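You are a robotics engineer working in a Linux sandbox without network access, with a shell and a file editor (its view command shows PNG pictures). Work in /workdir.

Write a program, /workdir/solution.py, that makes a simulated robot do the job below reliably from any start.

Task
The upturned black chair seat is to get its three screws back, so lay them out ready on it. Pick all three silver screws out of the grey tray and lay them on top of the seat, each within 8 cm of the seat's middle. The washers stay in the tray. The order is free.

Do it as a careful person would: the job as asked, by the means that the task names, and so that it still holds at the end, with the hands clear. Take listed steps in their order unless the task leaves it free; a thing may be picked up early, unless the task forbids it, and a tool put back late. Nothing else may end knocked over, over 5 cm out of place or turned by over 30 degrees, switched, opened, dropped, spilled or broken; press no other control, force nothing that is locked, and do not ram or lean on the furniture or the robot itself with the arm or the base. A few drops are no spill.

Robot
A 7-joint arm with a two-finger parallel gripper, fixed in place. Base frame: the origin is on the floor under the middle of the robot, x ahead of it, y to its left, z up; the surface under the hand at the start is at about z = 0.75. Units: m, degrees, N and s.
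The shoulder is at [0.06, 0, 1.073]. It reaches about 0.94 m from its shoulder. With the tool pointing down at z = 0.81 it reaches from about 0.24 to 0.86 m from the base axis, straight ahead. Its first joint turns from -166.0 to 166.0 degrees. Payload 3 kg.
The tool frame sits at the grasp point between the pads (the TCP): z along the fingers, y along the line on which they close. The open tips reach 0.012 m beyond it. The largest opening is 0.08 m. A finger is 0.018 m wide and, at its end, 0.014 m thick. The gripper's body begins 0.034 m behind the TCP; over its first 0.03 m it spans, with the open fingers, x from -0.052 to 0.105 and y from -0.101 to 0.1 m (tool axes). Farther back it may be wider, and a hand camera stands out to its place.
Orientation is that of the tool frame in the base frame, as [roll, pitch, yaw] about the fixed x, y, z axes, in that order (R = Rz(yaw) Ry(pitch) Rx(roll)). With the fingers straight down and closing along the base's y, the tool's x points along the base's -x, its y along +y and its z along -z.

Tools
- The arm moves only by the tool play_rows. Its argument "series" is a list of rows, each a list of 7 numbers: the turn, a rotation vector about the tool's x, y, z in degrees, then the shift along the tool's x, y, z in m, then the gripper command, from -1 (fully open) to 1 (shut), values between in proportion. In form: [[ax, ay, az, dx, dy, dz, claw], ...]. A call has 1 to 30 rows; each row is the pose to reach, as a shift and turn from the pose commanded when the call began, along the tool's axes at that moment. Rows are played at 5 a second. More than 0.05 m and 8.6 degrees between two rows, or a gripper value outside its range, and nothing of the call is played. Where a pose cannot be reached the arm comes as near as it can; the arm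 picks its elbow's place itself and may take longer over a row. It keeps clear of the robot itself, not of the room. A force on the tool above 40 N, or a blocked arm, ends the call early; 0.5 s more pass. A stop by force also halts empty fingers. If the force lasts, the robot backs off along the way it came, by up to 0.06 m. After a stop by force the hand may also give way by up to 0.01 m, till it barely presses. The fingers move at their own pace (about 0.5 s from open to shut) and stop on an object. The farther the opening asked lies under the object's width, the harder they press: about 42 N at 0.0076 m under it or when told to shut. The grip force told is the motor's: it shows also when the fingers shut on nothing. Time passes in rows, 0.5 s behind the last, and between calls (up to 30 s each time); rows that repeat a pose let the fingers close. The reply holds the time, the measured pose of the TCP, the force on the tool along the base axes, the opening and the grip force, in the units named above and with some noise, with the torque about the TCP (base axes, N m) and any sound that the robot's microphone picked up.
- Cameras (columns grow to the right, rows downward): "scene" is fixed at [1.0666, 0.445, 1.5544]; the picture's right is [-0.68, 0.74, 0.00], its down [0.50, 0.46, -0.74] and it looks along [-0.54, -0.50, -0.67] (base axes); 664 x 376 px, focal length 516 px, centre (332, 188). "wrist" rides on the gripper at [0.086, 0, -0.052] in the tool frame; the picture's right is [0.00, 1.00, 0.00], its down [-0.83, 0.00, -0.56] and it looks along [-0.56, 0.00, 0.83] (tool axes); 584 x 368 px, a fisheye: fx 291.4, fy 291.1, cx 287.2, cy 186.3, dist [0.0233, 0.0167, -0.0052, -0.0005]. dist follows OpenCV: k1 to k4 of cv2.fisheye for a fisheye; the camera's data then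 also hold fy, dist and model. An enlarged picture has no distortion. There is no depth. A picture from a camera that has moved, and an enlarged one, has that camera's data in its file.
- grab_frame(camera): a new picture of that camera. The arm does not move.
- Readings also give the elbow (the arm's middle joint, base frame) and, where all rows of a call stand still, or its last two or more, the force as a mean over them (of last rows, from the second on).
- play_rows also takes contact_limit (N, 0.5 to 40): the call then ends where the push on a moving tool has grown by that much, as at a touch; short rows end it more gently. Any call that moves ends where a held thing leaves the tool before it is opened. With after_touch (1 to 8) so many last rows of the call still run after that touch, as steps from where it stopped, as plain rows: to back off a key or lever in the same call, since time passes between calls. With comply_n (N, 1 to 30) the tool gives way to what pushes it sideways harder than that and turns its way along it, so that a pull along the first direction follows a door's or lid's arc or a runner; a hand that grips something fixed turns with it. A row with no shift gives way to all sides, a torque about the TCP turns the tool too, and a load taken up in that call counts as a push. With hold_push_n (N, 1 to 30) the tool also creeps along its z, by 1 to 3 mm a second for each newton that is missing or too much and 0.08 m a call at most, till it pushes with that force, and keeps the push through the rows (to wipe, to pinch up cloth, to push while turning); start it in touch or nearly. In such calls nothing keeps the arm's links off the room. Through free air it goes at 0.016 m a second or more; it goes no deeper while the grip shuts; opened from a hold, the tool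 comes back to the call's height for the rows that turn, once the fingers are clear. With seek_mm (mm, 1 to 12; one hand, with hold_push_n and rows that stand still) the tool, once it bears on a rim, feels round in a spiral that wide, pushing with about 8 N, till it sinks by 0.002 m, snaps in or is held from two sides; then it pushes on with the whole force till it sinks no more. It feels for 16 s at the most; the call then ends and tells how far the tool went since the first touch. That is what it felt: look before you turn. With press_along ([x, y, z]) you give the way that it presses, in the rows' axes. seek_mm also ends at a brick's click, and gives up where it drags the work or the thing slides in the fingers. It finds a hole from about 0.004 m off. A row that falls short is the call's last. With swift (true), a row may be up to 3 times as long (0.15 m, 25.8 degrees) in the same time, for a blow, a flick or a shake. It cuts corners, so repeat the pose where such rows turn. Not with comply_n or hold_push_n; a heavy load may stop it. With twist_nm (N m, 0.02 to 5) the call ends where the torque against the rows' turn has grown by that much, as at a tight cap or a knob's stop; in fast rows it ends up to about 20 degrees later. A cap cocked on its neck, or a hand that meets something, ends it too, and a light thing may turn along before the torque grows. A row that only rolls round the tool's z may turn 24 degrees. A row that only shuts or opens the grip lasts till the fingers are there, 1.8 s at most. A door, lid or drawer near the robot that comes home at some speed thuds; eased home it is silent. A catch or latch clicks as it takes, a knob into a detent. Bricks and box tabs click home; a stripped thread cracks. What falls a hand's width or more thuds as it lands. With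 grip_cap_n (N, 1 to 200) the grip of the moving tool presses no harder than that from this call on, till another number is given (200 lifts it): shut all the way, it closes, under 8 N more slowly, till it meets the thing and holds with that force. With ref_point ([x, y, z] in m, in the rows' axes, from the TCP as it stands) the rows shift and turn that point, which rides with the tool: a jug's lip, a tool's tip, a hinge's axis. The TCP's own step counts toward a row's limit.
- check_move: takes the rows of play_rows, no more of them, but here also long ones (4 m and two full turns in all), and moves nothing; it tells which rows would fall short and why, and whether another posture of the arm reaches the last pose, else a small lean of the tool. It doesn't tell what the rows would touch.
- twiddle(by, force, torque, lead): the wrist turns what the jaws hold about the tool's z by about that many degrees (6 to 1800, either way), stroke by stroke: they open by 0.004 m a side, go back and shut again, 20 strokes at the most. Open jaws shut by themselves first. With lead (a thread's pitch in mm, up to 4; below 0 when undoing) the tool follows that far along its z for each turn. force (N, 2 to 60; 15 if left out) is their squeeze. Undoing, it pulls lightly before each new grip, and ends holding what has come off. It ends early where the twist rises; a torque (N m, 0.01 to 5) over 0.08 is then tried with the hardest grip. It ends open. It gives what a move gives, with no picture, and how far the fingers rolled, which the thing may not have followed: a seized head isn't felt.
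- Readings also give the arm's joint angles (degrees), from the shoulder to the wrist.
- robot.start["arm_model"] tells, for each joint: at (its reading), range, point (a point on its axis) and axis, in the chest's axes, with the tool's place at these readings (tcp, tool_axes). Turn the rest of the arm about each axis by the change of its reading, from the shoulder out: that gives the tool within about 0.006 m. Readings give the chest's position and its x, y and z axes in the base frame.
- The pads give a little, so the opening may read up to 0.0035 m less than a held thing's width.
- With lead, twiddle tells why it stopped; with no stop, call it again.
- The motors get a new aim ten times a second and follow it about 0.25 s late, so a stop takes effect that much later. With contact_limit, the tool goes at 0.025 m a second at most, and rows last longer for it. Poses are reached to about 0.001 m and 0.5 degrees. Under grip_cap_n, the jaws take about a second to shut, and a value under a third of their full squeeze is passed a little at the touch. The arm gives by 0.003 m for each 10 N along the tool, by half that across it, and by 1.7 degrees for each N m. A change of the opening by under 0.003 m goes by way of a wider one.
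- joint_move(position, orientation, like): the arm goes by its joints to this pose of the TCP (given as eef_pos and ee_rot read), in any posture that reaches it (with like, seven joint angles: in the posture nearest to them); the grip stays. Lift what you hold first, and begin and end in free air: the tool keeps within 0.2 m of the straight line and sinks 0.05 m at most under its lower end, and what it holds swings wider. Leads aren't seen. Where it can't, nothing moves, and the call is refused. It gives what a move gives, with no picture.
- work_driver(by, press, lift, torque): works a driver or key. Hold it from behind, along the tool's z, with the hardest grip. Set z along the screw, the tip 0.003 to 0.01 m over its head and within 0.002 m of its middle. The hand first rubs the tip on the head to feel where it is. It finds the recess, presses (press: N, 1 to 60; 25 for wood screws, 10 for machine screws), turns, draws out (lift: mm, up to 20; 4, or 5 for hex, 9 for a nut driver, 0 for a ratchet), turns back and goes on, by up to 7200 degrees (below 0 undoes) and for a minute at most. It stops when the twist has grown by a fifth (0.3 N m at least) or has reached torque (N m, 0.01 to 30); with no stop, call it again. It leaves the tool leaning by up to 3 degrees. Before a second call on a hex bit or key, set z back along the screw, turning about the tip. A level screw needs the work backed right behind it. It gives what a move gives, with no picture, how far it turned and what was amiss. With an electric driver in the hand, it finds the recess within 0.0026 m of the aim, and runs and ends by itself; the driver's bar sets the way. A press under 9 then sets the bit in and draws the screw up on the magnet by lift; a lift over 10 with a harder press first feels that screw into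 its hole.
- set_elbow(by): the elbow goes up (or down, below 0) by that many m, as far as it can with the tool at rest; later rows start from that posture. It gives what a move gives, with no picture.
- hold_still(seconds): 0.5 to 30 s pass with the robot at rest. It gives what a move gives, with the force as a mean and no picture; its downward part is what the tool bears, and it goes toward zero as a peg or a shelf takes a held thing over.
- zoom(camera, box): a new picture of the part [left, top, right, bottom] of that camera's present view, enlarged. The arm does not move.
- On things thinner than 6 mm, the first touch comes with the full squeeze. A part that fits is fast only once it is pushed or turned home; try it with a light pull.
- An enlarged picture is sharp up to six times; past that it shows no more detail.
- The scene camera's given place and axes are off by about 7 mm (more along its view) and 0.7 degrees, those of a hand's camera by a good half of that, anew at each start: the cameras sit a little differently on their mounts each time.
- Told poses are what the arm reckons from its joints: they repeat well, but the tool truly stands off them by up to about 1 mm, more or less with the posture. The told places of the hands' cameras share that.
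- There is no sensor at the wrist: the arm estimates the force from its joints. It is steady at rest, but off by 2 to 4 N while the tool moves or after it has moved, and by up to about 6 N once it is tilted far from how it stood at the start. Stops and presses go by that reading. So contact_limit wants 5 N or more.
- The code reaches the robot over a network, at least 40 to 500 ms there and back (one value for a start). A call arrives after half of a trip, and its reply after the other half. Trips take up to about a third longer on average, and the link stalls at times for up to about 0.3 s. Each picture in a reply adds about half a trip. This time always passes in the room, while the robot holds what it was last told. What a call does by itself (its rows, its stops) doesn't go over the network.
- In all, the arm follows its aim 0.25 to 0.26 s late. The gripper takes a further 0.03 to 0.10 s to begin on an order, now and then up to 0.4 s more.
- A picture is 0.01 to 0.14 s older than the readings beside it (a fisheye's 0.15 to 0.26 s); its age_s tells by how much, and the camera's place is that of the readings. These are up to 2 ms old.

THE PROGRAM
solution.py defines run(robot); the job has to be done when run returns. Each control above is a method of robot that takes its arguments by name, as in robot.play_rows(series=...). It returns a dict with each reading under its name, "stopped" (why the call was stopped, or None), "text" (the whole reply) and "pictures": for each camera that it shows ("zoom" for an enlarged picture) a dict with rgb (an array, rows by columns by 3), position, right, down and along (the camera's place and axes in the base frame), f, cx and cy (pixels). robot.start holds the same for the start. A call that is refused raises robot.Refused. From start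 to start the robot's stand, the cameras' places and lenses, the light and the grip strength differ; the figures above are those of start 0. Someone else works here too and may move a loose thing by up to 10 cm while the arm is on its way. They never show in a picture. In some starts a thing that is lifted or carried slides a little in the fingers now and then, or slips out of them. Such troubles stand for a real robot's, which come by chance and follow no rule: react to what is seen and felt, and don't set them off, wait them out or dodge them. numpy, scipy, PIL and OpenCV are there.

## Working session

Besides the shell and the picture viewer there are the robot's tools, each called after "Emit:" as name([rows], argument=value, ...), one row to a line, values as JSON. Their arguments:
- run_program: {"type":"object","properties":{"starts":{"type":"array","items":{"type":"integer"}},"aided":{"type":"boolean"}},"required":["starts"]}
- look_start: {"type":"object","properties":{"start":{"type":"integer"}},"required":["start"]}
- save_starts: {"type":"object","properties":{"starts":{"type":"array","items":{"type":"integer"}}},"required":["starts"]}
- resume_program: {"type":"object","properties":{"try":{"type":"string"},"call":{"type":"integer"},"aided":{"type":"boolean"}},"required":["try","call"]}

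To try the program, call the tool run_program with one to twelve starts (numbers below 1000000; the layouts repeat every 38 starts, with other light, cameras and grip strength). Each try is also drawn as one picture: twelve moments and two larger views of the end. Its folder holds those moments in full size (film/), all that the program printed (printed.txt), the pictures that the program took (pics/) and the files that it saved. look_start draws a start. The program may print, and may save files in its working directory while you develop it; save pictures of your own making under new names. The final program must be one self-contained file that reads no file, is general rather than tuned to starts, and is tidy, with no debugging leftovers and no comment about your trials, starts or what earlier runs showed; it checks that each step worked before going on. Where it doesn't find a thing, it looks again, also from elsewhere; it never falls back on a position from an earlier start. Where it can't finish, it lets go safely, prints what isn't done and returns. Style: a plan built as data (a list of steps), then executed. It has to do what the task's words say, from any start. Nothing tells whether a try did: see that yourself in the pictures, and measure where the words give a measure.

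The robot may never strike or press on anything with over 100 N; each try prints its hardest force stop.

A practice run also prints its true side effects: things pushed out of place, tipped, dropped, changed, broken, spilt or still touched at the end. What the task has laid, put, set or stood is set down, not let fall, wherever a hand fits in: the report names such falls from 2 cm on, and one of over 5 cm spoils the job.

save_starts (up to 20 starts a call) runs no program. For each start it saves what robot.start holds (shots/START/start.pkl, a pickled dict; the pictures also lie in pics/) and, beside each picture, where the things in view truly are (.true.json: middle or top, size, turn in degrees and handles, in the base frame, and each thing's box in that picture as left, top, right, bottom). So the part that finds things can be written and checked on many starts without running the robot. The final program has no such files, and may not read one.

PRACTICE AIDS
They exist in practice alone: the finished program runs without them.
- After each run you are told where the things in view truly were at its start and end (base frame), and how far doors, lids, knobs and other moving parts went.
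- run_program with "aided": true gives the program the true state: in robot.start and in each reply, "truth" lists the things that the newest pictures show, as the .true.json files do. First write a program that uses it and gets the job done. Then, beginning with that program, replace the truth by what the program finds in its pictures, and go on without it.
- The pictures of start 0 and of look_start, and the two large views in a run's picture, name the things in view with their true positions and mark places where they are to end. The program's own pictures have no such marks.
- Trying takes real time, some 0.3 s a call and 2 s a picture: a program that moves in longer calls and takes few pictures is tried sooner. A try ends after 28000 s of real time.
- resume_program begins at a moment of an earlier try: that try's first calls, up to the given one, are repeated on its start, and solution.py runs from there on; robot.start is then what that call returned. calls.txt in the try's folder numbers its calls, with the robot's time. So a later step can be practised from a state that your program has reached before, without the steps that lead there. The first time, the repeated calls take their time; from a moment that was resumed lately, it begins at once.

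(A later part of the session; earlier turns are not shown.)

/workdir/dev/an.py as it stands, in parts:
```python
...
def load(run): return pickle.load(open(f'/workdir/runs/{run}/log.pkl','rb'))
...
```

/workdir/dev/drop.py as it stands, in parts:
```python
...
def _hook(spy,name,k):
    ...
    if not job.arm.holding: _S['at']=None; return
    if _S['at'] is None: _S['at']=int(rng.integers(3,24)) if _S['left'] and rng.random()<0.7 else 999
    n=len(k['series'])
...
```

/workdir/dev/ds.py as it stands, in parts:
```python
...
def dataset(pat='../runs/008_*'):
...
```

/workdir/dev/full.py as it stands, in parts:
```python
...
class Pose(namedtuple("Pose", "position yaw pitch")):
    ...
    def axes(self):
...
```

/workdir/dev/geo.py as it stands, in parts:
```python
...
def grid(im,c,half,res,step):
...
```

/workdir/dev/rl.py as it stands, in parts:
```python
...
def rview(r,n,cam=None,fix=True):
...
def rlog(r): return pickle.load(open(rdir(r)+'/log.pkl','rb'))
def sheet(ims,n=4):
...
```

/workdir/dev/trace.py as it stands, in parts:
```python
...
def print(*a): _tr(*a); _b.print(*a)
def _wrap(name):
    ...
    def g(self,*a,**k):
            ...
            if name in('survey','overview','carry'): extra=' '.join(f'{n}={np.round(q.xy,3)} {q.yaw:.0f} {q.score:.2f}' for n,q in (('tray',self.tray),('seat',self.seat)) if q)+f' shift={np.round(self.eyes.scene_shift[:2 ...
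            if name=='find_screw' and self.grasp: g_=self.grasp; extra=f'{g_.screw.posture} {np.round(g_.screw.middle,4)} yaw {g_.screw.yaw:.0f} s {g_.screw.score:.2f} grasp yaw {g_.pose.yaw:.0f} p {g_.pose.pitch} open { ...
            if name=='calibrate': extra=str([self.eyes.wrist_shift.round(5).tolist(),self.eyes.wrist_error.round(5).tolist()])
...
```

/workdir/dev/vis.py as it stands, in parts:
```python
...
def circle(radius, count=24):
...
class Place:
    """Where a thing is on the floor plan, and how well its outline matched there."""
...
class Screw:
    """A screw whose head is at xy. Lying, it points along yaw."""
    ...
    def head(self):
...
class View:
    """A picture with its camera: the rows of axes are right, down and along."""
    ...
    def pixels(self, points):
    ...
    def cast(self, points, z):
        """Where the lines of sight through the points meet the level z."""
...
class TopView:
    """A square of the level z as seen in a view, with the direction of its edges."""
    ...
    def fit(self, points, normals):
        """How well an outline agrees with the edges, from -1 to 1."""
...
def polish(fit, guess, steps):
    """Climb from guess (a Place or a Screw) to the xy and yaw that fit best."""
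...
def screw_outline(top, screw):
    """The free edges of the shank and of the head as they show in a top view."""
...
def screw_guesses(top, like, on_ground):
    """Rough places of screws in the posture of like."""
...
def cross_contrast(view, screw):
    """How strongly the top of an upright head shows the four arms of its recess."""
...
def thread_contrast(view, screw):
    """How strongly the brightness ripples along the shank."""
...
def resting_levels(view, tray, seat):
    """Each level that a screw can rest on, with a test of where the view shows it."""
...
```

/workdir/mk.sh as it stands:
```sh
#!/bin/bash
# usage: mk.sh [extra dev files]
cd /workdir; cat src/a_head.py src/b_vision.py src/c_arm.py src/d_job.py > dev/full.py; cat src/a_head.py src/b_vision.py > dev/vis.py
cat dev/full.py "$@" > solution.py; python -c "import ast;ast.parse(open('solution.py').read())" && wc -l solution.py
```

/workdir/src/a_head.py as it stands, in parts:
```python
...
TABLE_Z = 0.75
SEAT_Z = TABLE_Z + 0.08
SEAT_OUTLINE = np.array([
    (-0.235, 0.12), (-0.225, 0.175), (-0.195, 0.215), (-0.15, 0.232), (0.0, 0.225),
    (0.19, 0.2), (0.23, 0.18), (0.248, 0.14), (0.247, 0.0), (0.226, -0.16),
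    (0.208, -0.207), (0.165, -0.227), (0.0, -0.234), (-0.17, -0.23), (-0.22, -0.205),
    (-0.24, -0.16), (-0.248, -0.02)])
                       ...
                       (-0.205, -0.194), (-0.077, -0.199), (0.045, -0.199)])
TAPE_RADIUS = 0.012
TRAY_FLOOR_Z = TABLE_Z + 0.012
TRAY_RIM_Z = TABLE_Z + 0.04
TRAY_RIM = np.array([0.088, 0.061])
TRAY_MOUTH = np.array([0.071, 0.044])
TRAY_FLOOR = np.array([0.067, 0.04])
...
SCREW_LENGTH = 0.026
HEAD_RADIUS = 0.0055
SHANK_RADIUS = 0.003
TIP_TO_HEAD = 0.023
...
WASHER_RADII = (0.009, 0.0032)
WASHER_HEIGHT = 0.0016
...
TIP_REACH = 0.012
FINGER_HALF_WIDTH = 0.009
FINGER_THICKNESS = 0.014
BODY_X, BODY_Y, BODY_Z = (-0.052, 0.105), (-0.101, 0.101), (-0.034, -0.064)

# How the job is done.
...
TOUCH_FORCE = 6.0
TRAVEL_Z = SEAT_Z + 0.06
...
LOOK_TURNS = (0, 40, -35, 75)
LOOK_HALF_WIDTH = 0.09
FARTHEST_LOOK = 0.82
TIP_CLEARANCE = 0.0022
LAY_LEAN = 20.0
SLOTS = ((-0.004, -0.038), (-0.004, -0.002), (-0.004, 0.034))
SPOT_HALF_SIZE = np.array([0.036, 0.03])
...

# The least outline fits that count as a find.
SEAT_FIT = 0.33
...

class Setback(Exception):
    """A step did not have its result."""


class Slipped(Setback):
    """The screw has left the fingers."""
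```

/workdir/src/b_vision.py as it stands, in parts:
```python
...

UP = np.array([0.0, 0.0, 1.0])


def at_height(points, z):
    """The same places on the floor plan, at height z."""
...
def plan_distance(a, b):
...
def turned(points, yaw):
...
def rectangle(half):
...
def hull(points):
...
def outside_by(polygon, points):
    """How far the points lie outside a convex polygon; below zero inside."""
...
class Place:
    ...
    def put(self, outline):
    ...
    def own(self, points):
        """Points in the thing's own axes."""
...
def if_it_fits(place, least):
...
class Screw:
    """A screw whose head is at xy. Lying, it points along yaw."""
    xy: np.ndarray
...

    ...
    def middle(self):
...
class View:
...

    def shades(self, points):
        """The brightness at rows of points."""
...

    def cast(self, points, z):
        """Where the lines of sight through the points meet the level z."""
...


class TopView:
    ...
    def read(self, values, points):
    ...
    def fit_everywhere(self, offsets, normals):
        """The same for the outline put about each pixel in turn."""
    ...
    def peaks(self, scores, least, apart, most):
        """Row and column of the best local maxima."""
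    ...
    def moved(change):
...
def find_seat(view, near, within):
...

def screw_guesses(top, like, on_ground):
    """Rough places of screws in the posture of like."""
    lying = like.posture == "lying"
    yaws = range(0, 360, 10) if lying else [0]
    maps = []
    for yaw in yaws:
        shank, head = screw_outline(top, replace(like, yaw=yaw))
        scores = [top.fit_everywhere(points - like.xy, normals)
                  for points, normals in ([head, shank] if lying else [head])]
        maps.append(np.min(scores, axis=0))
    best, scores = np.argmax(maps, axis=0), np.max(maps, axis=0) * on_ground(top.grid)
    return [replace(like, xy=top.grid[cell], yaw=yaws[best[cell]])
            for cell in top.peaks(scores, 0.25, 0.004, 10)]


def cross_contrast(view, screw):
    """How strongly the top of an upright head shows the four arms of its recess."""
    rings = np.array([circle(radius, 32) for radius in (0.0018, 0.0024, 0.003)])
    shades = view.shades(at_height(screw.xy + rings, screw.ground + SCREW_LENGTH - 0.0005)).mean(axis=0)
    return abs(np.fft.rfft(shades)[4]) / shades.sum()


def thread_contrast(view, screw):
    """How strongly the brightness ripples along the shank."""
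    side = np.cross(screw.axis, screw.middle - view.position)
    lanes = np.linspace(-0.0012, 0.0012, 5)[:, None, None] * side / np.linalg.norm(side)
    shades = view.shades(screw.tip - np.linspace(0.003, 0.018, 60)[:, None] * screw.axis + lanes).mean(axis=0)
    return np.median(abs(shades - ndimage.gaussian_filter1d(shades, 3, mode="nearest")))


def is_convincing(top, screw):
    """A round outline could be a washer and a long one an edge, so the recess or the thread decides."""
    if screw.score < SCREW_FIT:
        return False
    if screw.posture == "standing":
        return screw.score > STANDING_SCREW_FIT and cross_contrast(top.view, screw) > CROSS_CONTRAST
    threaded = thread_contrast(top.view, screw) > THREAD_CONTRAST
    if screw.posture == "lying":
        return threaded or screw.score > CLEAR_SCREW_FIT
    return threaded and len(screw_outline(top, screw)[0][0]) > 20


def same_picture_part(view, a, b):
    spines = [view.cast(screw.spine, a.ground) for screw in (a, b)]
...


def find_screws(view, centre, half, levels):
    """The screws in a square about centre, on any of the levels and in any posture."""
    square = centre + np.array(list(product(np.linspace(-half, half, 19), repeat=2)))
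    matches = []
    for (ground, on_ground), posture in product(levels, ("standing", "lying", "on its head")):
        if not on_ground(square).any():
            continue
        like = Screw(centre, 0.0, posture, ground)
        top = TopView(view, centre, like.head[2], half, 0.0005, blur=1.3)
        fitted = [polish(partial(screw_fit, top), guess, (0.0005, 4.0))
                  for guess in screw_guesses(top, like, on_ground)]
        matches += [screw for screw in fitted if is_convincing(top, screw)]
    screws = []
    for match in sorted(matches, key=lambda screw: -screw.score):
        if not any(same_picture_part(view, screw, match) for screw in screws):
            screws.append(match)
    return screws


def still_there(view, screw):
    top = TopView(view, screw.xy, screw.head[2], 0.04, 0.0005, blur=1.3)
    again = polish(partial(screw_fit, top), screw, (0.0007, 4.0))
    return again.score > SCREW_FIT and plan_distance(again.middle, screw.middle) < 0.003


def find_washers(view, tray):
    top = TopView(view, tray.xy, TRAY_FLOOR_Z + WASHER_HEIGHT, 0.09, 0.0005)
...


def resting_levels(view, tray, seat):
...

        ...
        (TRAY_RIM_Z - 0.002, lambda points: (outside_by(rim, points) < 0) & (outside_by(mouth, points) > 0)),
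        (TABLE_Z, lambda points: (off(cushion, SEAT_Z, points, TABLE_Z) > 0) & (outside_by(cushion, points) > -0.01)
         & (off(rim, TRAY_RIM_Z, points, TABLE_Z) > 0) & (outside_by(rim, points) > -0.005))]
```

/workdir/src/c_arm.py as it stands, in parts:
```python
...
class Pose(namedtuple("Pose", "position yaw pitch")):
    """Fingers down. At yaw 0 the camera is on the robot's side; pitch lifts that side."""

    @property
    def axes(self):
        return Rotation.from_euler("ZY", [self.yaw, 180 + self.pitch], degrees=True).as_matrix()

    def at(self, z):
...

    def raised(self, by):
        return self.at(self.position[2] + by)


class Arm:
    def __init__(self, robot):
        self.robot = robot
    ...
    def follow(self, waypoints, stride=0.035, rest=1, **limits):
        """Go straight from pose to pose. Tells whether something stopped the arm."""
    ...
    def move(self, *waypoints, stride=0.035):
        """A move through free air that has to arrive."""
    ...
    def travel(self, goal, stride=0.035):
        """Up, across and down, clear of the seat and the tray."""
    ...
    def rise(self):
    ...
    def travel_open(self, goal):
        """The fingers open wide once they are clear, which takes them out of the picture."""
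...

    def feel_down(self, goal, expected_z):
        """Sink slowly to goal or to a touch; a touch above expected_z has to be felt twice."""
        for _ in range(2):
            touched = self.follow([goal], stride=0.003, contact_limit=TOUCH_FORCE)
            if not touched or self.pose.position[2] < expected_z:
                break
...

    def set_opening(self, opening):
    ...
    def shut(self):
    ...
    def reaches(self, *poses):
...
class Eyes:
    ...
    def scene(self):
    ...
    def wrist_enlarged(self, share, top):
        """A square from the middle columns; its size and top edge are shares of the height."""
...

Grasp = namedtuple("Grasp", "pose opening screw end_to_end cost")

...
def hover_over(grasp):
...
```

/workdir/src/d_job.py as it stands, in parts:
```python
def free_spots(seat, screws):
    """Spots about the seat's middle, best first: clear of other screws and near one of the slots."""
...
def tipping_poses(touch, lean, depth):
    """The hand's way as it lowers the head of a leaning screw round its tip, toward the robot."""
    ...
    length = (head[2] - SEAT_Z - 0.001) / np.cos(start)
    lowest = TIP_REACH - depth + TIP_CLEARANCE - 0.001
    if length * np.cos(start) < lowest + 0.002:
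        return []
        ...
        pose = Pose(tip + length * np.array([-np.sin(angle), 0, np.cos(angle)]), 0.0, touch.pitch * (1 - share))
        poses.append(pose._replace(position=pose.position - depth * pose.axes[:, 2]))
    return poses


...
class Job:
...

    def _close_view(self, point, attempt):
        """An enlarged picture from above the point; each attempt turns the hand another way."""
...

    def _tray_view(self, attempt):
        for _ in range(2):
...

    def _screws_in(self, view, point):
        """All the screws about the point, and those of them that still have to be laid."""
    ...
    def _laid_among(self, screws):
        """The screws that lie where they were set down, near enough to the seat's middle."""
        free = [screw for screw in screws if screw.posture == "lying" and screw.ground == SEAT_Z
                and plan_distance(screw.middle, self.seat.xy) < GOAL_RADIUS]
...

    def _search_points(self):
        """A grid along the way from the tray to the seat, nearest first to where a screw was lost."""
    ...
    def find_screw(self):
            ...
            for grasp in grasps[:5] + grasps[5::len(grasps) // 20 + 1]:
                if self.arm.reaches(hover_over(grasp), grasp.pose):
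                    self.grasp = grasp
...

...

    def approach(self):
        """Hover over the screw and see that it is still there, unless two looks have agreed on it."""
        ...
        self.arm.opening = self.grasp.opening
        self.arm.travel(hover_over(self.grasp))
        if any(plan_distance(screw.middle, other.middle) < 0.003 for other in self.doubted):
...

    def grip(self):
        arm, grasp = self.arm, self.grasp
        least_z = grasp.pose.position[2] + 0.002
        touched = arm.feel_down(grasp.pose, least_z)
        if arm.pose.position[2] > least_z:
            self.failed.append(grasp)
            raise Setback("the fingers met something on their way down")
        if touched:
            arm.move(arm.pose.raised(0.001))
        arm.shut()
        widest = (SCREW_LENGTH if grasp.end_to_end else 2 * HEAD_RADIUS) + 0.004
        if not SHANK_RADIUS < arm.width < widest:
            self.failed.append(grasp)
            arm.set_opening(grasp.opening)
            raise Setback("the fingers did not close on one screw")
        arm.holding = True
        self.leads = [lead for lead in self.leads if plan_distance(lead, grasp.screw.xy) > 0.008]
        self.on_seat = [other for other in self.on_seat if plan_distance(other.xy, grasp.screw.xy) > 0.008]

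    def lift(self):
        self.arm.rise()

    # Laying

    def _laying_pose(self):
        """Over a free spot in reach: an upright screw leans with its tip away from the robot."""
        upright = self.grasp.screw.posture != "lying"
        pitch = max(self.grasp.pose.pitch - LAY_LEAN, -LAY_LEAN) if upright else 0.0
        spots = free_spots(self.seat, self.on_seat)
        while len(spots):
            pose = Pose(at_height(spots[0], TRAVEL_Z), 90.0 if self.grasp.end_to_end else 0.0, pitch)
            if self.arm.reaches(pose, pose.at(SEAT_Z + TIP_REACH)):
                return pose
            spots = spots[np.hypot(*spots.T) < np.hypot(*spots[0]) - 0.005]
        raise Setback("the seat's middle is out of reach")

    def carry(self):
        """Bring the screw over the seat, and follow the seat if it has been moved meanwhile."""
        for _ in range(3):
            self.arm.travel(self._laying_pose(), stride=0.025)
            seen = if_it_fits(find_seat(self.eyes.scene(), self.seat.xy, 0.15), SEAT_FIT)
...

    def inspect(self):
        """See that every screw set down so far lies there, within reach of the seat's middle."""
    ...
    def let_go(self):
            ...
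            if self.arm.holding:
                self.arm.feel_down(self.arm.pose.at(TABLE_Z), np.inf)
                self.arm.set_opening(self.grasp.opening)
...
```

View /workdir/v/m.png

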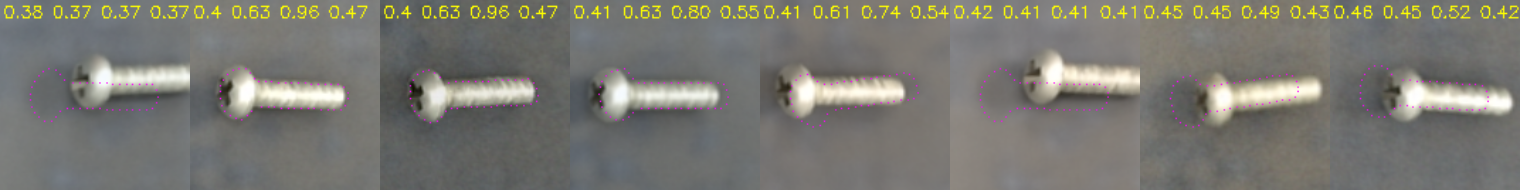

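```bash
cd /workdir/dev && cat > feat.py <<'E'
from rl import *
import sys,ds,re
from multiprocessing import Pool
def items():
    out=[]
    for run,i,tag,v,p,T,seat,tray in ds.dataset():
        if tag=='look': out.append((f'{run}/{i}',View(**vars(v)),p,T,Place(seat.xy),Place(tray.xy)))
    for d in sorted(glob.glob('../runs/011_start10[13456]')+glob.glob('../runs/010_*')):
        r=d.split('/')[-1]; L=rlog(r)
        zs=sorted(int(f.split('/')[-1][:3]) for f in glob.glob(d+'/pics/*_zoom.json')); ls=[l for l in L if l[0]=='zoom']
        ln=[l for l in open(d+'/trace.txt') if ' overview ' in l][0]
        tray=np.round(np.array(re.search(r'tray=\[(.*?)\]',ln)[1].split(),float)/0.05)*0.05; seat=tray+[0.328,-0.318]
        pairs=[(n,l) for n,l in zip(zs,ls) if l[1]['box'][1]==0]
        if r.startswith('010'): pairs=pairs[-1:]
        for n,l in pairs[:50]:
            v=rview(r,n,'zoom'); z=0.83
            p=v.cast(v.position+v.axes[2]-0.13*v.axes[1]*0,0.83 if v.position[2]>0.99 else 0.765)
            p=v.cast(v.position+np.array([(292-v.centre[0])/v.focal[0],(292-v.centre[1])/v.focal[0],1])@v.axes,0.83 if v.position[2]>0.99 else 0.765)
            T=[t for t in l[2]['truth'] if t['name']=='screw'] if 'truth' in l[2] else None
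            out.append((f'{r}/{n}',v,p,T,Place(seat),Place(tray)))
    return out
def feats(v,q):
    line=q.tip-np.linspace(0.003,0.018,60)[:,None]*q.axis
    side=np.cross(q.axis,q.middle-v.position); side/=np.linalg.norm(side)
    L=np.sqrt(np.float32(v.rgb)/255)
    g=lambda off: np.median(cv2.remap(L,np.float32(v.pixels(line+(off+np.linspace(-0.001,0.001,5))[:,None,None]*side)-0.5),None,cv2.INTER_LINEAR).mean(0),axis=0)
    m=g(0); sides=[g(-0.0048),g(0.0048)]
    return thread_contrast(v,q), min(m.mean()-s.mean() for s in sides), min((m[1]-m[2])-(s[1]-s[2]) for s in sides), m.mean(), cross_contrast(v,q)
def work(it):
    name,v,p,T,seat,tray=it; R=[]
    sq=p+np.array(list(product(np.linspace(-.09,.09,19),repeat=2)))
    for (g,on),post in product(resting_levels(v,tray,seat),('standing','lying')):
        if not on(sq).any(): continue
        like=Screw(p,0.,post,g); top=TopView(v,p,like.head[2],0.09,0.0005,1.3)
        for q in screw_guesses(top,like,on):
            q=polish(partial(screw_fit,top),q,(0.0005,4.))
            if q.score<0.33: continue
            if T is None: e=np.nan; tilt=83
            elif T: es=[np.linalg.norm(q.middle-t['centre']) for t in T]; e=min(es); tilt=T[int(np.argmin(es))]['tilt']
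            else: e=1; tilt=0
            R.append(dict(name=name,q=dict(vars(q)),e=e,tilt=tilt,f=feats(v,q),parts=[top.fit(*s) if len(s[0]) else 0 for s in screw_outline(top,q)]))
    return R
if __name__=='__main__':
    cv2.setNumThreads(1); I=items(); print(len(I))
    with Pool(2) as P: R=sum(P.map(work,I,4),[])
    pickle.dump(R,open('F.pkl','wb'))
E
cd .. && ./mk.sh dev/trace.py dev/drop.py dev/harness.py && cd dev && time OMP_NUM_THREADS=1 python feat.py
```

```text
1133 solution.py
240
real	4m45.307s
user	9m9.011s
sys	0m8.283s
```

```bash
cd /workdir/dev && cat > fa.py <<'E'
from rl import *
import matplotlib; matplotlib.use('Agg')
E
python - <<'E'
from rl import *
R=pickle.load(open('F.pkl','rb'))
np.set_printoptions(precision=3,suppress=True,linewidth=160)
W,H=480,330
def plot(fx,fy,xr,yr,S,title):
    im=np.full((H,W,3),255,np.uint8)
    for cls,col in (('false',(220,0,0)),('near',(200,200,0)),('true',(0,150,0)),('laid',(0,0,255))):
        for r in S:
            if r['c']!=cls: continue
            cv2.circle(im,(int((np.clip(fx(r),*xr)-xr[0])/(xr[1]-xr[0])*(W-1)),int((1-(np.clip(fy(r),*yr)-yr[0])/(yr[1]-yr[0]))*(H-1))),2,col,-1)
    for k in range(1,5):
        y=int(H*k/5); cv2.putText(im,f'{yr[1]-(yr[1]-yr[0])*k/5:.3f}',(0,y+3),0,0.35,(0,0,0)); cv2.line(im,(40,y),(W,y),(200,200,200))
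    for x in np.arange(0.4,1,0.1): X=int((x-xr[0])/(xr[1]-xr[0])*W); cv2.line(im,(X,0),(X,H),(200,200,200)); cv2.putText(im,f'{x:.1f}',(X,H-3),0,0.35,(0,0,0))
    cv2.putText(im,title,(200,12),0,0.5,(0,0,0)); return im
for r in R:
    ly=r['q']['posture']=='lying'
    r['c']='laid' if np.isnan(r['e']) and r['q']['score']>0.55 and ly else 'near' if np.isnan(r['e']) else 'true' if r['e']<0.004 and ly==(45<r['tilt']<135) else 'near' if r['e']<0.035 else 'false'
pickle.dump(R,open('F.pkl','wb'))
Ly=[r for r in R if r['q']['posture']=='lying']; St=[r for r in R if r['q']['posture']!='lying']
s=lambda r:r['q']['score']
sheet([plot(s,lambda r:r['f'][0],(0.3,1),(0,0.03),Ly,'thread'),plot(s,lambda r:r['f'][1],(0.3,1),(-0.1,0.4),Ly,'bright'),plot(s,lambda r:r['f'][2],(0.3,1),(-0.05,0.1),Ly,'tint'),
 plot(s,lambda r:r['f'][3],(0.3,1),(0,1),Ly,'level'),plot(s,lambda r:r['parts'][0],(0.3,1),(0,1),Ly,'shank fit'),plot(s,lambda r:r['f'][4],(0.3,1),(0,0.2),St,'cross')],3)
E
```

```text
(no output)
```

View /workdir/v/m.png

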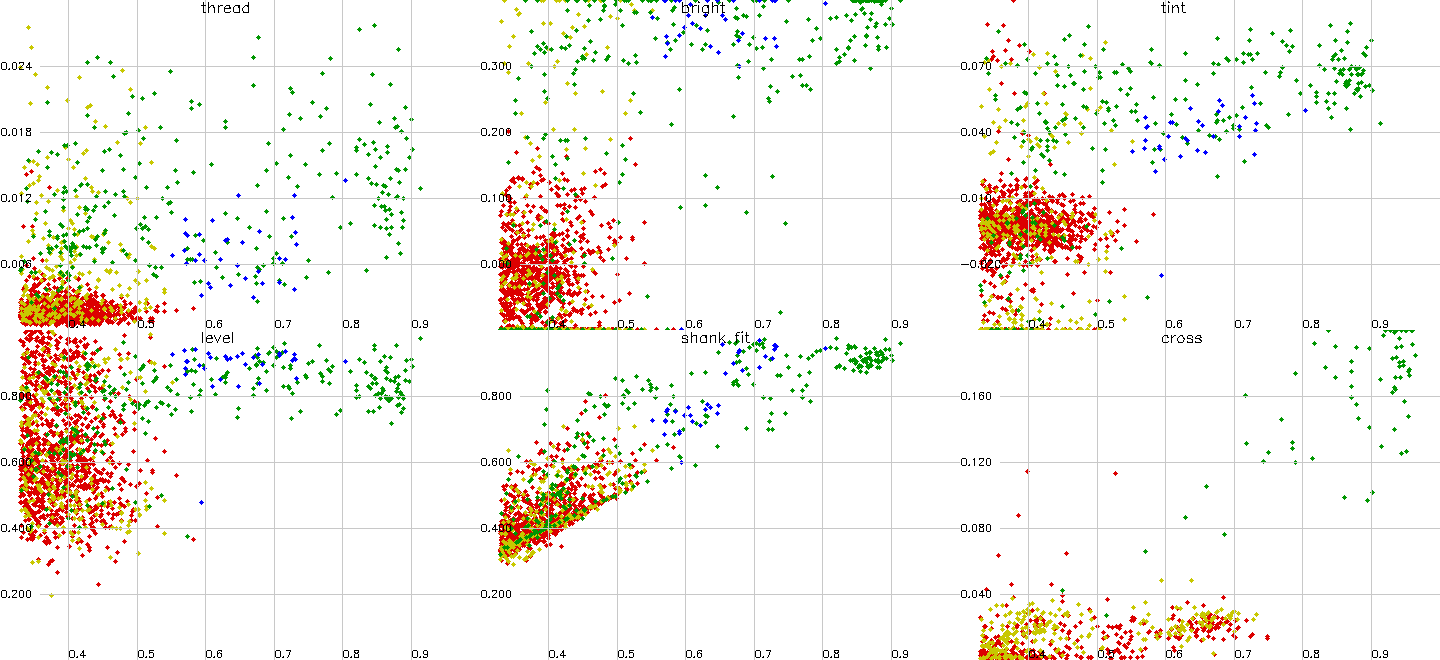

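```bash
cd /workdir && python - <<'E'
def sub(path,*pairs):
    s=open(path).read()
    for a,b in pairs:
        assert s.count(a)==1,(path,a,s.count(a)); s=s.replace(a,b)
    open(path,'w').write(s)
def between(path,a,b,new):
    s=open(path).read(); i=s.index(a); j=s.index(b,i) if b else len(s); open(path,'w').write(s[:i]+new+s[j:])
A,B,C,D='src/a_head.py','src/b_vision.py','src/c_arm.py','src/d_job.py'
sub(A,("BODY_X, BODY_Y, BODY_Z = (-0.052, 0.105), (-0.101, 0.101), (-0.034, -0.064)\n",
"""BODY_HALF_WIDTH = 0.101
BODY_PROFILE = ((-0.052, -0.1), (-0.052, -0.07), (-0.052, -0.043), (-0.033, -0.034), (0.0, -0.034),
                (0.033, -0.034), (0.055, -0.043), (0.08, -0.043), (0.105, -0.043), (0.105, -0.07))
"""),
("TAPE_RADIUS = 0.012\n","TAPE_RADIUS = 0.012\nSEAT_BULGE = ((TABLE_Z + 0.017, TABLE_Z + 0.04), (-0.004, 0.012))\n"),
("TIP_CLEARANCE = 0.0022\n","RUN_IN = 0.035\nRELEASE_GAP = 0.004\n"))
between(A,"# The least outline fits","\n\nclass Setback",'''# The least outline fits and picture contrasts that count as a find.
SEAT_FIT = 0.33
TRAY_FIT = 0.5
WASHER_FIT = 0.65
SCREW_FIT = {"standing": 0.55, "lying": 0.38}
CROSS_CONTRAST = 0.06
SHANK_BRIGHTNESS = 0.2
SHANK_WARMTH = 0.018
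THREAD_CONTRAST = 0.004
''')
between(B,'''    """A screw whose head is at xy.''','''    @property
    def tip''','''    """A screw whose head is at xy: "standing" on its tip, or "lying" and pointing along yaw."""
    xy: np.ndarray
    yaw: float
    posture: str
    ground: float
    score: float = 0.0

    @property
    def lying(self):
        return self.posture == "lying"

    @property
    def head(self):
        return at_height(self.xy, self.ground + (HEAD_RADIUS if self.lying else TIP_TO_HEAD))

    @property
    def axis(self):
        """The way from the head to the tip."""
        dip = (HEAD_RADIUS - SHANK_RADIUS) / TIP_TO_HEAD if self.lying else 1.0
        return at_height(turned([np.sqrt(1 - dip ** 2), 0], self.yaw), -dip)

''')
sub(B,("UP = np.array([0.0, 0.0, 1.0])\n\n\n",""))
between(B,"    def shades(self","    def cast(self",'''    def colours(self, points):
        """The colours at rows of points."""
        pixels = np.float32(self.pixels(points) - 0.5)
        return np.sqrt(cv2.remap(self.rgb, pixels, None, cv2.INTER_LINEAR) / 255 + 1e-4)

''')
between(B,"def screw_guesses","def same_picture_part",'''def screw_guesses(top, like, on_ground):
    """Rough places of screws in the posture of like."""
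    yaws = range(0, 360, 10) if like.lying else [0]
    maps = []
    for yaw in yaws:
        shank, head = screw_outline(top, replace(like, yaw=yaw))
        scores = [top.fit_everywhere(points - like.xy, normals)
                  for points, normals in ([head, shank] if like.lying else [head])]
        maps.append(np.min(scores, axis=0))
    best, scores = np.argmax(maps, axis=0), np.max(maps, axis=0) * on_ground(top.grid)
    return [replace(like, xy=top.grid[cell], yaw=yaws[best[cell]])
            for cell in top.peaks(scores, 0.25, 0.004, 14)]


def shows_recess(view, screw):
    """Whether the top of the head has a cross in it, which a washer or a hole has not."""
    rings = np.array([circle(radius, 32) for radius in (0.0018, 0.0024, 0.003)])
    shades = view.colours(at_height(screw.xy + rings, screw.ground + SCREW_LENGTH - 0.0005)).mean(axis=(0, 2))
    return abs(np.fft.rfft(shades)[4]) / shades.sum() > CROSS_CONTRAST


def shows_shank(view, screw):
    """Whether the shank is brighter than both its sides or, on light ground, warmer and threaded."""
    across = np.cross(screw.axis, screw.middle - view.position)
    across /= np.linalg.norm(across)
    line = screw.tip - np.linspace(0.003, 0.018, 60)[:, None] * screw.axis
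    shank, *sides = (view.colours(line + (aside + np.linspace(-0.001, 0.001, 5))[:, None, None] * across).mean(axis=0)
                     for aside in (0, -0.0048, 0.0048))
    steps = np.median(shank, axis=0) - np.median(sides, axis=1)
    shades = shank.mean(axis=1)
    ripple = np.median(abs(shades - ndimage.gaussian_filter1d(shades, 3, mode="nearest")))
    return (steps.mean(axis=1).min() > SHANK_BRIGHTNESS
            or ((steps[:, 1] - steps[:, 2]).min() > SHANK_WARMTH and ripple > THREAD_CONTRAST))


def fitted(top, screw):
    return polish(partial(screw_fit, top), screw, (0.0006, 4.0))


''')
between(B,"def find_screws","def find_washers",'''def find_screws(view, centre, half, levels):
    """The screws in a square about centre, on any of the levels, standing or lying."""
    square = centre + np.array(list(product(np.linspace(-half, half, 19), repeat=2)))
    matches = []
    for (ground, on_ground), (posture, least) in product(levels, SCREW_FIT.items()):
        if not on_ground(square).any():
            continue
        like = Screw(centre, 0.0, posture, ground)
        top = TopView(view, centre, like.head[2], half, 0.0005, blur=1.3)
        is_screw = shows_shank if like.lying else shows_recess
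        tried = [fitted(top, guess) for guess in screw_guesses(top, like, on_ground)]
        matches += [fitted(top, screw) for screw in tried if screw.score > least and is_screw(view, screw)]
    screws = []
    for match in sorted(matches, key=lambda screw: -screw.score):
        if not any(same_picture_part(view, screw, match) for screw in screws):
            screws.append(match)
    return screws


def still_there(view, screw):
    again = fitted(TopView(view, screw.xy, screw.head[2], 0.04, 0.0005, blur=1.3), screw)
    return again.score > min(SCREW_FIT.values()) and plan_distance(again.middle, screw.middle) < 0.003


''')
sub(B,("(outside_by(cushion, points) > -0.01)","(outside_by(cushion, points) > -0.02)"))

sub(C,('''    def raised(self, by):
        return self.at(self.position[2] + by)
''','''    def raised(self, by):
        return self.at(self.position[2] + by)

    def drawn_back(self, by):
        return self._replace(position=self.position - by * self.axes[:, 2])
'''),
('''    def feel_down(self, goal, expected_z):
        """Sink slowly to goal or to a touch; a touch above expected_z has to be felt twice."""
        for _ in range(2):
            touched = self.follow([goal], stride=0.003, contact_limit=TOUCH_FORCE)
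''','''    def feel_down(self, way, expected_z):
        """Sink slowly along the way, to its end or to a touch; one above expected_z has to be felt twice."""
        for _ in range(2):
            rest = [pose for pose in way[:-1] if pose.position[2] < self.pose.position[2]] + way[-1:]
            touched = self.follow(rest, stride=0.003, contact_limit=TOUCH_FORCE)
'''))
between(C,"Grasp = namedtuple",None,'''class Grasp(namedtuple("Grasp", "pose opening screw end_to_end cost")):
    @property
    def entry(self):
        """From here the fingers go in along their own line."""
        return self.pose.drawn_back(RUN_IN)

    @property
    def hover(self):
        return self.entry.at(max(self.entry.position[2] + 0.01, SEAT_Z + 0.015))

    def in_hand(self, point):
        return (point - self.pose.position) @ self.pose.axes

    def is_like(self, other):
        return (plan_distance(self.pose.position, other.pose.position) < 0.006
                and abs((self.pose.yaw - other.pose.yaw + 90) % 180 - 90) < 20)


def bearing(point):
    return np.degrees(np.arctan2(point[1], point[0]))


def hand_points(grasp):
    """Points of the fingers, with the gap between them, and of the hand's body: at the grasp and its entry."""
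    span = grasp.opening / 2 + FINGER_THICKNESS
    across = (-FINGER_HALF_WIDTH, 0, FINGER_HALF_WIDTH)
    fingers = [*product(across, np.linspace(-span, span, 13), (TIP_REACH, -0.005)),
               *product(across, (-span - 0.012, span + 0.012), (-0.02,))]
    body = [(x, y, z) for x, z in BODY_PROFILE for y in np.linspace(-BODY_HALF_WIDTH, BODY_HALF_WIDTH, 9)]
    axes = grasp.pose.axes
    return [grasp.pose.position + np.vstack([part, np.subtract(part, [0, 0, RUN_IN])]) @ axes.T
            for part in (fingers, body)]


def room_from_screws(points, screws):
    room = np.inf
    for screw in screws:
        spine = screw.spine
        radii = np.r_[HEAD_RADIUS, [SHANK_RADIUS] * (len(spine) - 1)]
        aside = plan_distance(points[:, None], spine) - radii
        room = min(room, np.maximum(aside, points[:, 2:] - spine[:, 2] - radii).min())
    return room


def room_from_furniture(points, ground, tray, seat):
    """The least gap between the points and what rises above the ground."""
    walls = np.maximum(outside_by(tray.put(rectangle(TRAY_RIM)), points),
                       -outside_by(tray.put(rectangle(TRAY_FLOOR)), points))
    cushion = outside_by(seat.put(hull(SEAT_OUTLINE)), points) - np.interp(points[:, 2], *SEAT_BULGE)
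    return min((np.maximum(aside, points[:, 2] - top).min()
                for aside, top in ((walls, TRAY_RIM_Z), (cushion, SEAT_Z)) if top > ground), default=np.inf)


def grasp_choices(screw):
    """Ways to take the screw, each with a cost for how far it is from the plain way."""
    ahead = bearing(screw.xy)
    tip_gap = 0.0007 + WASHER_HEIGHT * (screw.ground == TRAY_FLOOR_Z)
    for twist, pitch in product(range(0, 360, 10), (0, -15, -28, 20, 35)):
        yaw = (screw.yaw * screw.lying + twist - ahead + 90) % 360 + ahead - 90
        if yaw > ahead + 195:
            continue
        askew = abs((twist + 90) % 180 - 90) * screw.lying
        end_to_end = askew > 45
        if end_to_end:
            point, size, askew = screw.middle, SCREW_LENGTH, 135 - askew
        else:
            point, size = screw.head, 2 * HEAD_RADIUS + askew * 0.0001
        axes = Pose(None, yaw, pitch).axes
        for spare, along in product((0.013, 0.007), (0, -0.0025, 0.0025, -0.005, 0.005)):
            inside, depth = along, 0.002
            if screw.lying:
                lowest = FINGER_HALF_WIDTH * abs(axes[2, 0]) - TIP_REACH * axes[2, 2]
                inside -= 0.00012 * pitch
                depth = (point[2] - screw.ground - lowest - tip_gap - inside * axes[2, 0]) / axes[2, 2]
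            if depth > TIP_REACH - 0.001 or abs(inside) > FINGER_HALF_WIDTH - 0.002:
                continue
            cost = (askew / 10 + abs(pitch) / 6 + abs(along) * 500 + (0.013 - spare) * 200
                    + max(depth - 0.008, 0) * 800 + abs(yaw - ahead / 2) / 90)
            yield Grasp(Pose(point - axes @ [inside, 0, depth], yaw, pitch), size + spare, screw, end_to_end, cost)


def ranked_grasps(wanted, screws, washers, tray, seat, failed):
    """The grasps on any wanted screw that have room, best first."""
    ranked = []
    for screw in wanted:
        others = [other for other in screws if other is not screw]
        for grasp in grasp_choices(screw):
            fingers, body = hand_points(grasp)
            room = min(room_from_screws(fingers, others),
                       room_from_furniture(fingers, screw.ground, tray, seat),
                       room_from_furniture(body, 0.0, tray, seat), body[:, 2].min() - TABLE_Z)
            if room < 0.0005:
                continue
            low = fingers[fingers[:, 2] < TRAY_FLOOR_Z + 0.004]
            brushed = sum((plan_distance(low, washer.xy) < WASHER_RADII[0] + 0.001).any() for washer in washers)
            cost = (grasp.cost + 1200 * max(0.005 - room, 0) + 2 * brushed - 5 * screw.score
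                    + 6 * sum(grasp.is_like(other) for other in failed))
            ranked.append(grasp._replace(cost=cost))
    return sorted(ranked, key=lambda grasp: grasp.cost)
''')
sub(D,("    lowest = TIP_REACH - depth + TIP_CLEARANCE - 0.001\n","    lowest = TIP_REACH - depth + RELEASE_GAP - 0.001\n"),
("        poses.append(pose._replace(position=pose.position - depth * pose.axes[:, 2]))\n","        poses.append(pose.drawn_back(depth))\n"),
('''screw.posture == "lying" and screw.ground''','''screw.lying and screw.ground'''),
("self.arm.reaches(hover_over(grasp), grasp.pose)","self.arm.reaches(grasp.hover, grasp.entry, grasp.pose)"),
("self.arm.travel(hover_over(self.grasp))","self.arm.travel(self.grasp.hover)"),
("self.arm.feel_down(self.arm.pose.at(TABLE_Z), np.inf)","self.arm.feel_down([self.arm.pose.at(TABLE_Z)], np.inf)"))
between(D,"    def _close_view","    def _tray_view",'''    def _look_pose(self, point, attempt):
        """A pose in reach with the camera above the point, or None; each attempt turns the hand another way."""
        on_seat = outside_by(self.seat.put(hull(SEAT_OUTLINE)), point) < 0
        z = max(TRAVEL_Z, (SEAT_Z if on_seat else TRAY_FLOOR_Z) + 0.125)
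        for yaw, (pitch, ahead) in product(np.roll(LOOK_TURNS, -attempt), ((20, 0.04), (0, 0.0), (0, -0.05))):
            pose = Pose(at_height(point + turned([ahead, 0], yaw), z), yaw, pitch)
            if plan_distance(pose.position, [0, 0]) < FARTHEST_LOOK - 0.004 * pitch and self.arm.reaches(pose):
                return pose
        return None

    def _close_view(self, point, attempt):
        pose = self._look_pose(point, attempt)
        if pose is None:
            raise OutOfReach("the camera cannot get above the place")
        self.arm.travel_open(pose)
        return self.eyes.wrist_enlarged(0.8, 0)

''')
between(D,"    def find_screw","    def approach",'''    def _grasp_near(self, point):
        """Look at the point, or into the tray if the point is in it. Gives the best grasp in reach, or None."""
        washers = []
        if outside_by(self.tray.put(rectangle(TRAY_MOUTH)), point) < 0:
            view, point = self._tray_view(self.setbacks), self.tray.xy
            washers = find_washers(view, self.tray)
            self.washer_count = self.washer_count or len(washers)
        else:
            view = self._close_view(point, self.setbacks)
        screws, loose = self._screws_in(view, point)
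        grasps = ranked_grasps(loose, screws, washers, self.tray, self.seat, self.failed)
        sample = grasps[:5] + grasps[5::len(grasps) // 25 + 1]
        return next((grasp for grasp in sample if self.arm.reaches(grasp.hover, grasp.entry, grasp.pose)), None)

    def find_screw(self):
        """Choose the next screw: where one was seen or lost, in the tray, or round about."""
        for point in [*self.leads, self.tray.xy, *self._search_points()]:
            with suppress(OutOfReach):
                self.grasp = self._grasp_near(point)
                if self.grasp:
                    return
        raise Setback("no screw to be seen that the fingers can get at")

    # Picking

''')
between(D,"    def grip(self)","    def inspect",'''    def grip(self):
        arm, grasp = self.arm, self.grasp
        least_z = grasp.pose.position[2] + 0.002
        touched = arm.feel_down([grasp.entry, grasp.pose], least_z)
        if arm.pose.position[2] > least_z:
            self._abandon("the fingers met something on their way in")
        if touched:
            arm.move(arm.pose.raised(0.0007))
        arm.shut()
        widest = (SCREW_LENGTH if grasp.end_to_end else 2 * HEAD_RADIUS) + 0.004
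        if not SHANK_RADIUS < arm.width < widest:
            arm.set_opening(grasp.opening)
            self._abandon("the fingers did not close on one screw")
        arm.holding = True
        self.leads = [lead for lead in self.leads if plan_distance(lead, grasp.screw.xy) > 0.008]
        self.on_seat = [other for other in self.on_seat if plan_distance(other.xy, grasp.screw.xy) > 0.008]

    def _abandon(self, reason):
        self.failed.append(self.grasp)
        self.lift()
        raise Setback(reason)

    def lift(self):
        """Back out the way the fingers came in. The arm tells if the screw is lost on the way."""
        if self.arm.pose.position[2] < self.grasp.entry.position[2]:
            self.arm.move(self.grasp.entry.raised(0.002), stride=0.008)
        self.arm.rise()

    # Laying

    def _lands_at(self, pose):
        """Where the screw's middle comes to lie when the hand goes down from this pose."""
        screw = self.grasp.screw
        offset = pose.axes @ self.grasp.in_hand(screw.middle) if screw.lying else np.array([-0.006, 0, 0])
        return (pose.position + offset)[:2]

    def _laying_pose(self):
        """Over a free spot in reach. An upright screw leans, with its tip away from the robot."""
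        grasp = self.grasp
        pitch = 0.0 if grasp.screw.lying else np.clip(grasp.pose.pitch - LAY_LEAN, -LAY_LEAN, 0)
        centred = Pose(np.zeros(3), 90.0 if grasp.end_to_end else 0.0, pitch)
        spots = free_spots(self.seat, self.on_seat)
        while len(spots):
            pose = centred._replace(position=at_height(spots[0] - self._lands_at(centred), TRAVEL_Z))
            if self.arm.reaches(pose, pose.at(SEAT_Z + TIP_REACH)):
                return pose
            spots = spots[np.hypot(*spots.T) < np.hypot(*spots[0]) - 0.005]
        raise OutOfReach("the seat's middle is out of reach")

    def carry(self):
        """Bring the screw over the open table and the seat's near side; follow the seat if it has been moved."""
        if outside_by(self.seat.put(hull(SEAT_OUTLINE)), self.arm.pose.position) > 0:
            before_seat = self.seat.xy - turned([0.35, 0], bearing(self.seat.xy))
            self.arm.travel(Pose(at_height(before_seat, TRAVEL_Z), 0.0, 0.0))
        for _ in range(3):
            self.arm.travel(self._laying_pose())
            seen = if_it_fits(find_seat(self.eyes.scene(), self.seat.xy, 0.15), SEAT_FIT)
            if not seen or plan_distance(seen.xy, self.seat.xy) < 0.015:
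                return
            self.on_seat += [replace(screw, xy=seen.put(self.seat.own(screw.xy))) for screw in self.on_seat]
            self.seat = seen

    def lay(self):
        """Down to the touch; an upright screw is then tipped over its point before the fingers open."""
        arm, grasp = self.arm, self.grasp
        spot = self._lands_at(arm.pose)
        highest_z = SEAT_Z + SCREW_LENGTH + TIP_REACH
        arm.move(arm.pose.at(highest_z + 0.004), stride=0.01)
        if not arm.feel_down([arm.pose.at(SEAT_Z)], highest_z) or arm.pose.position[2] > highest_z:
            raise Setback("the seat was not felt at its height")
        arm.holding = False
        self.laid.append(self.seat.own(spot))
        tipping = [] if grasp.screw.lying else tipping_poses(
            arm.pose, grasp.pose.pitch - arm.pose.pitch, grasp.in_hand(grasp.screw.head)[2])
        arm.follow(tipping or [arm.pose.raised(0.0015)], contact_limit=2 * TOUCH_FORCE)
        arm.set_opening(arm.width + 0.009)
        arm.rise()

''')
sub(A,('''class Slipped(Setback):''','''class OutOfReach(Setback):
    """The arm cannot take the pose."""


class Slipped(Setback):'''),("FARTHEST_LOOK = 0.82","FARTHEST_LOOK = 0.84"),("SLOTS = ((-0.004, -0.038), (-0.004, -0.002), (-0.004, 0.034))","SLOTS = ((-0.006, -0.04), (-0.006, -0.004), (-0.006, 0.032))"))
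E
./mk.sh dev/trace.py dev/drop.py dev/harness.py; cd dev; python - <<'E'
from rl import *
import time
tray,seat=Place(np.array([0.5,0.3])),Place(np.array([0.828,-0.018]))
t=time.time()
for post in ('standing','lying'):
  for d in (-0.005,0.005,0.015,0.03,0.045,0.06):
    o=[]
    for yaw in (range(0,360,30) if post=='lying' else [0]):
        q=Screw(np.zeros(2),yaw,post,0.75); q=replace(q,xy=np.array([0.568-d,-0.03])-q.middle[:2])
        g=ranked_grasps([q],[q],[],tray,seat,[]); o.append(f"{g[0].pose.yaw:.0f}/{g[0].pose.pitch}{'e' if g[0].end_to_end else ''}" if g else '-')
    print(post,d,o)
print((time.time()-t)/78)
E
```

```text
1169 solution.py
standing -0.005 ['-']
standing 0.005 ['180/35']
standing 0.015 ['0/-28']
standing 0.03 ['0/-28']
standing 0.045 ['0/-15']
standing 0.06 ['0/0']
lying -0.005 ['-', '-', '-', '-', '-', '-', '-', '-', '-', '-', '-', '-']
lying 0.005 ['180/35', '180/35', '180/35e', '180/35e', '180/35e', '-', '-', '-', '180/35e', '180/35e', '180/35e', '180/35']
lying 0.015 ['180/35', '180/35', '170/35e', '180/35e', '180/35e', '180/35', '-', '180/35', '170/35e', '180/35e', '180/35e', '180/35']
lying 0.03 ['0/-15', '-0/-15', '0/-28e', '0/-28e', '0/-28e', '170/35', '180/35', '180/35', '-0/-28e', '0/-28e', '0/-28e', '-10/-28']
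lying 0.045 ['0/0', '0/0', '-0/-15e', '-0/-15e', '-0/-15e', '-10/-28', '0/-28', '-0/-28', '-0/-15e', '0/-15e', '-0/-15e', '-0/0']
lying 0.06 ['0/0', '10/0', '0/0e', '-0/0e', '0/0e', '-10/-15', '0/-15', '-0/0', '-0/0e', '0/0e', '-0/0e', '-10/0']
0.4204838856672629
```

```bash
cd /workdir && sed -i 's/rng.integers(3,24)/rng.integers(3,32)/' dev/drop.py && sed -i "s/if name=='find_screw' and self.grasp: g_/if name=='find_screw' and self.grasp: g_/" dev/trace.py && ./mk.sh dev/trace.py dev/drop.py dev/harness.py; cat > dev/sm.sh <<'E'
#!/bin/bash
# short summary of traces
for d in "$@"; do echo "== $d"; grep -h "DROP\|find_screw\|Setb\|one\|INJ" /workdir/runs/$d/trace.txt | sed -e 's/tcp \[[^]]*\] w [0-9.]*\]//' -e 's/Setback in //' | cut -c1-150 | head -${N:-30}; done
E
chmod +x dev/sm.sh
```

```text
1169 solution.py
```

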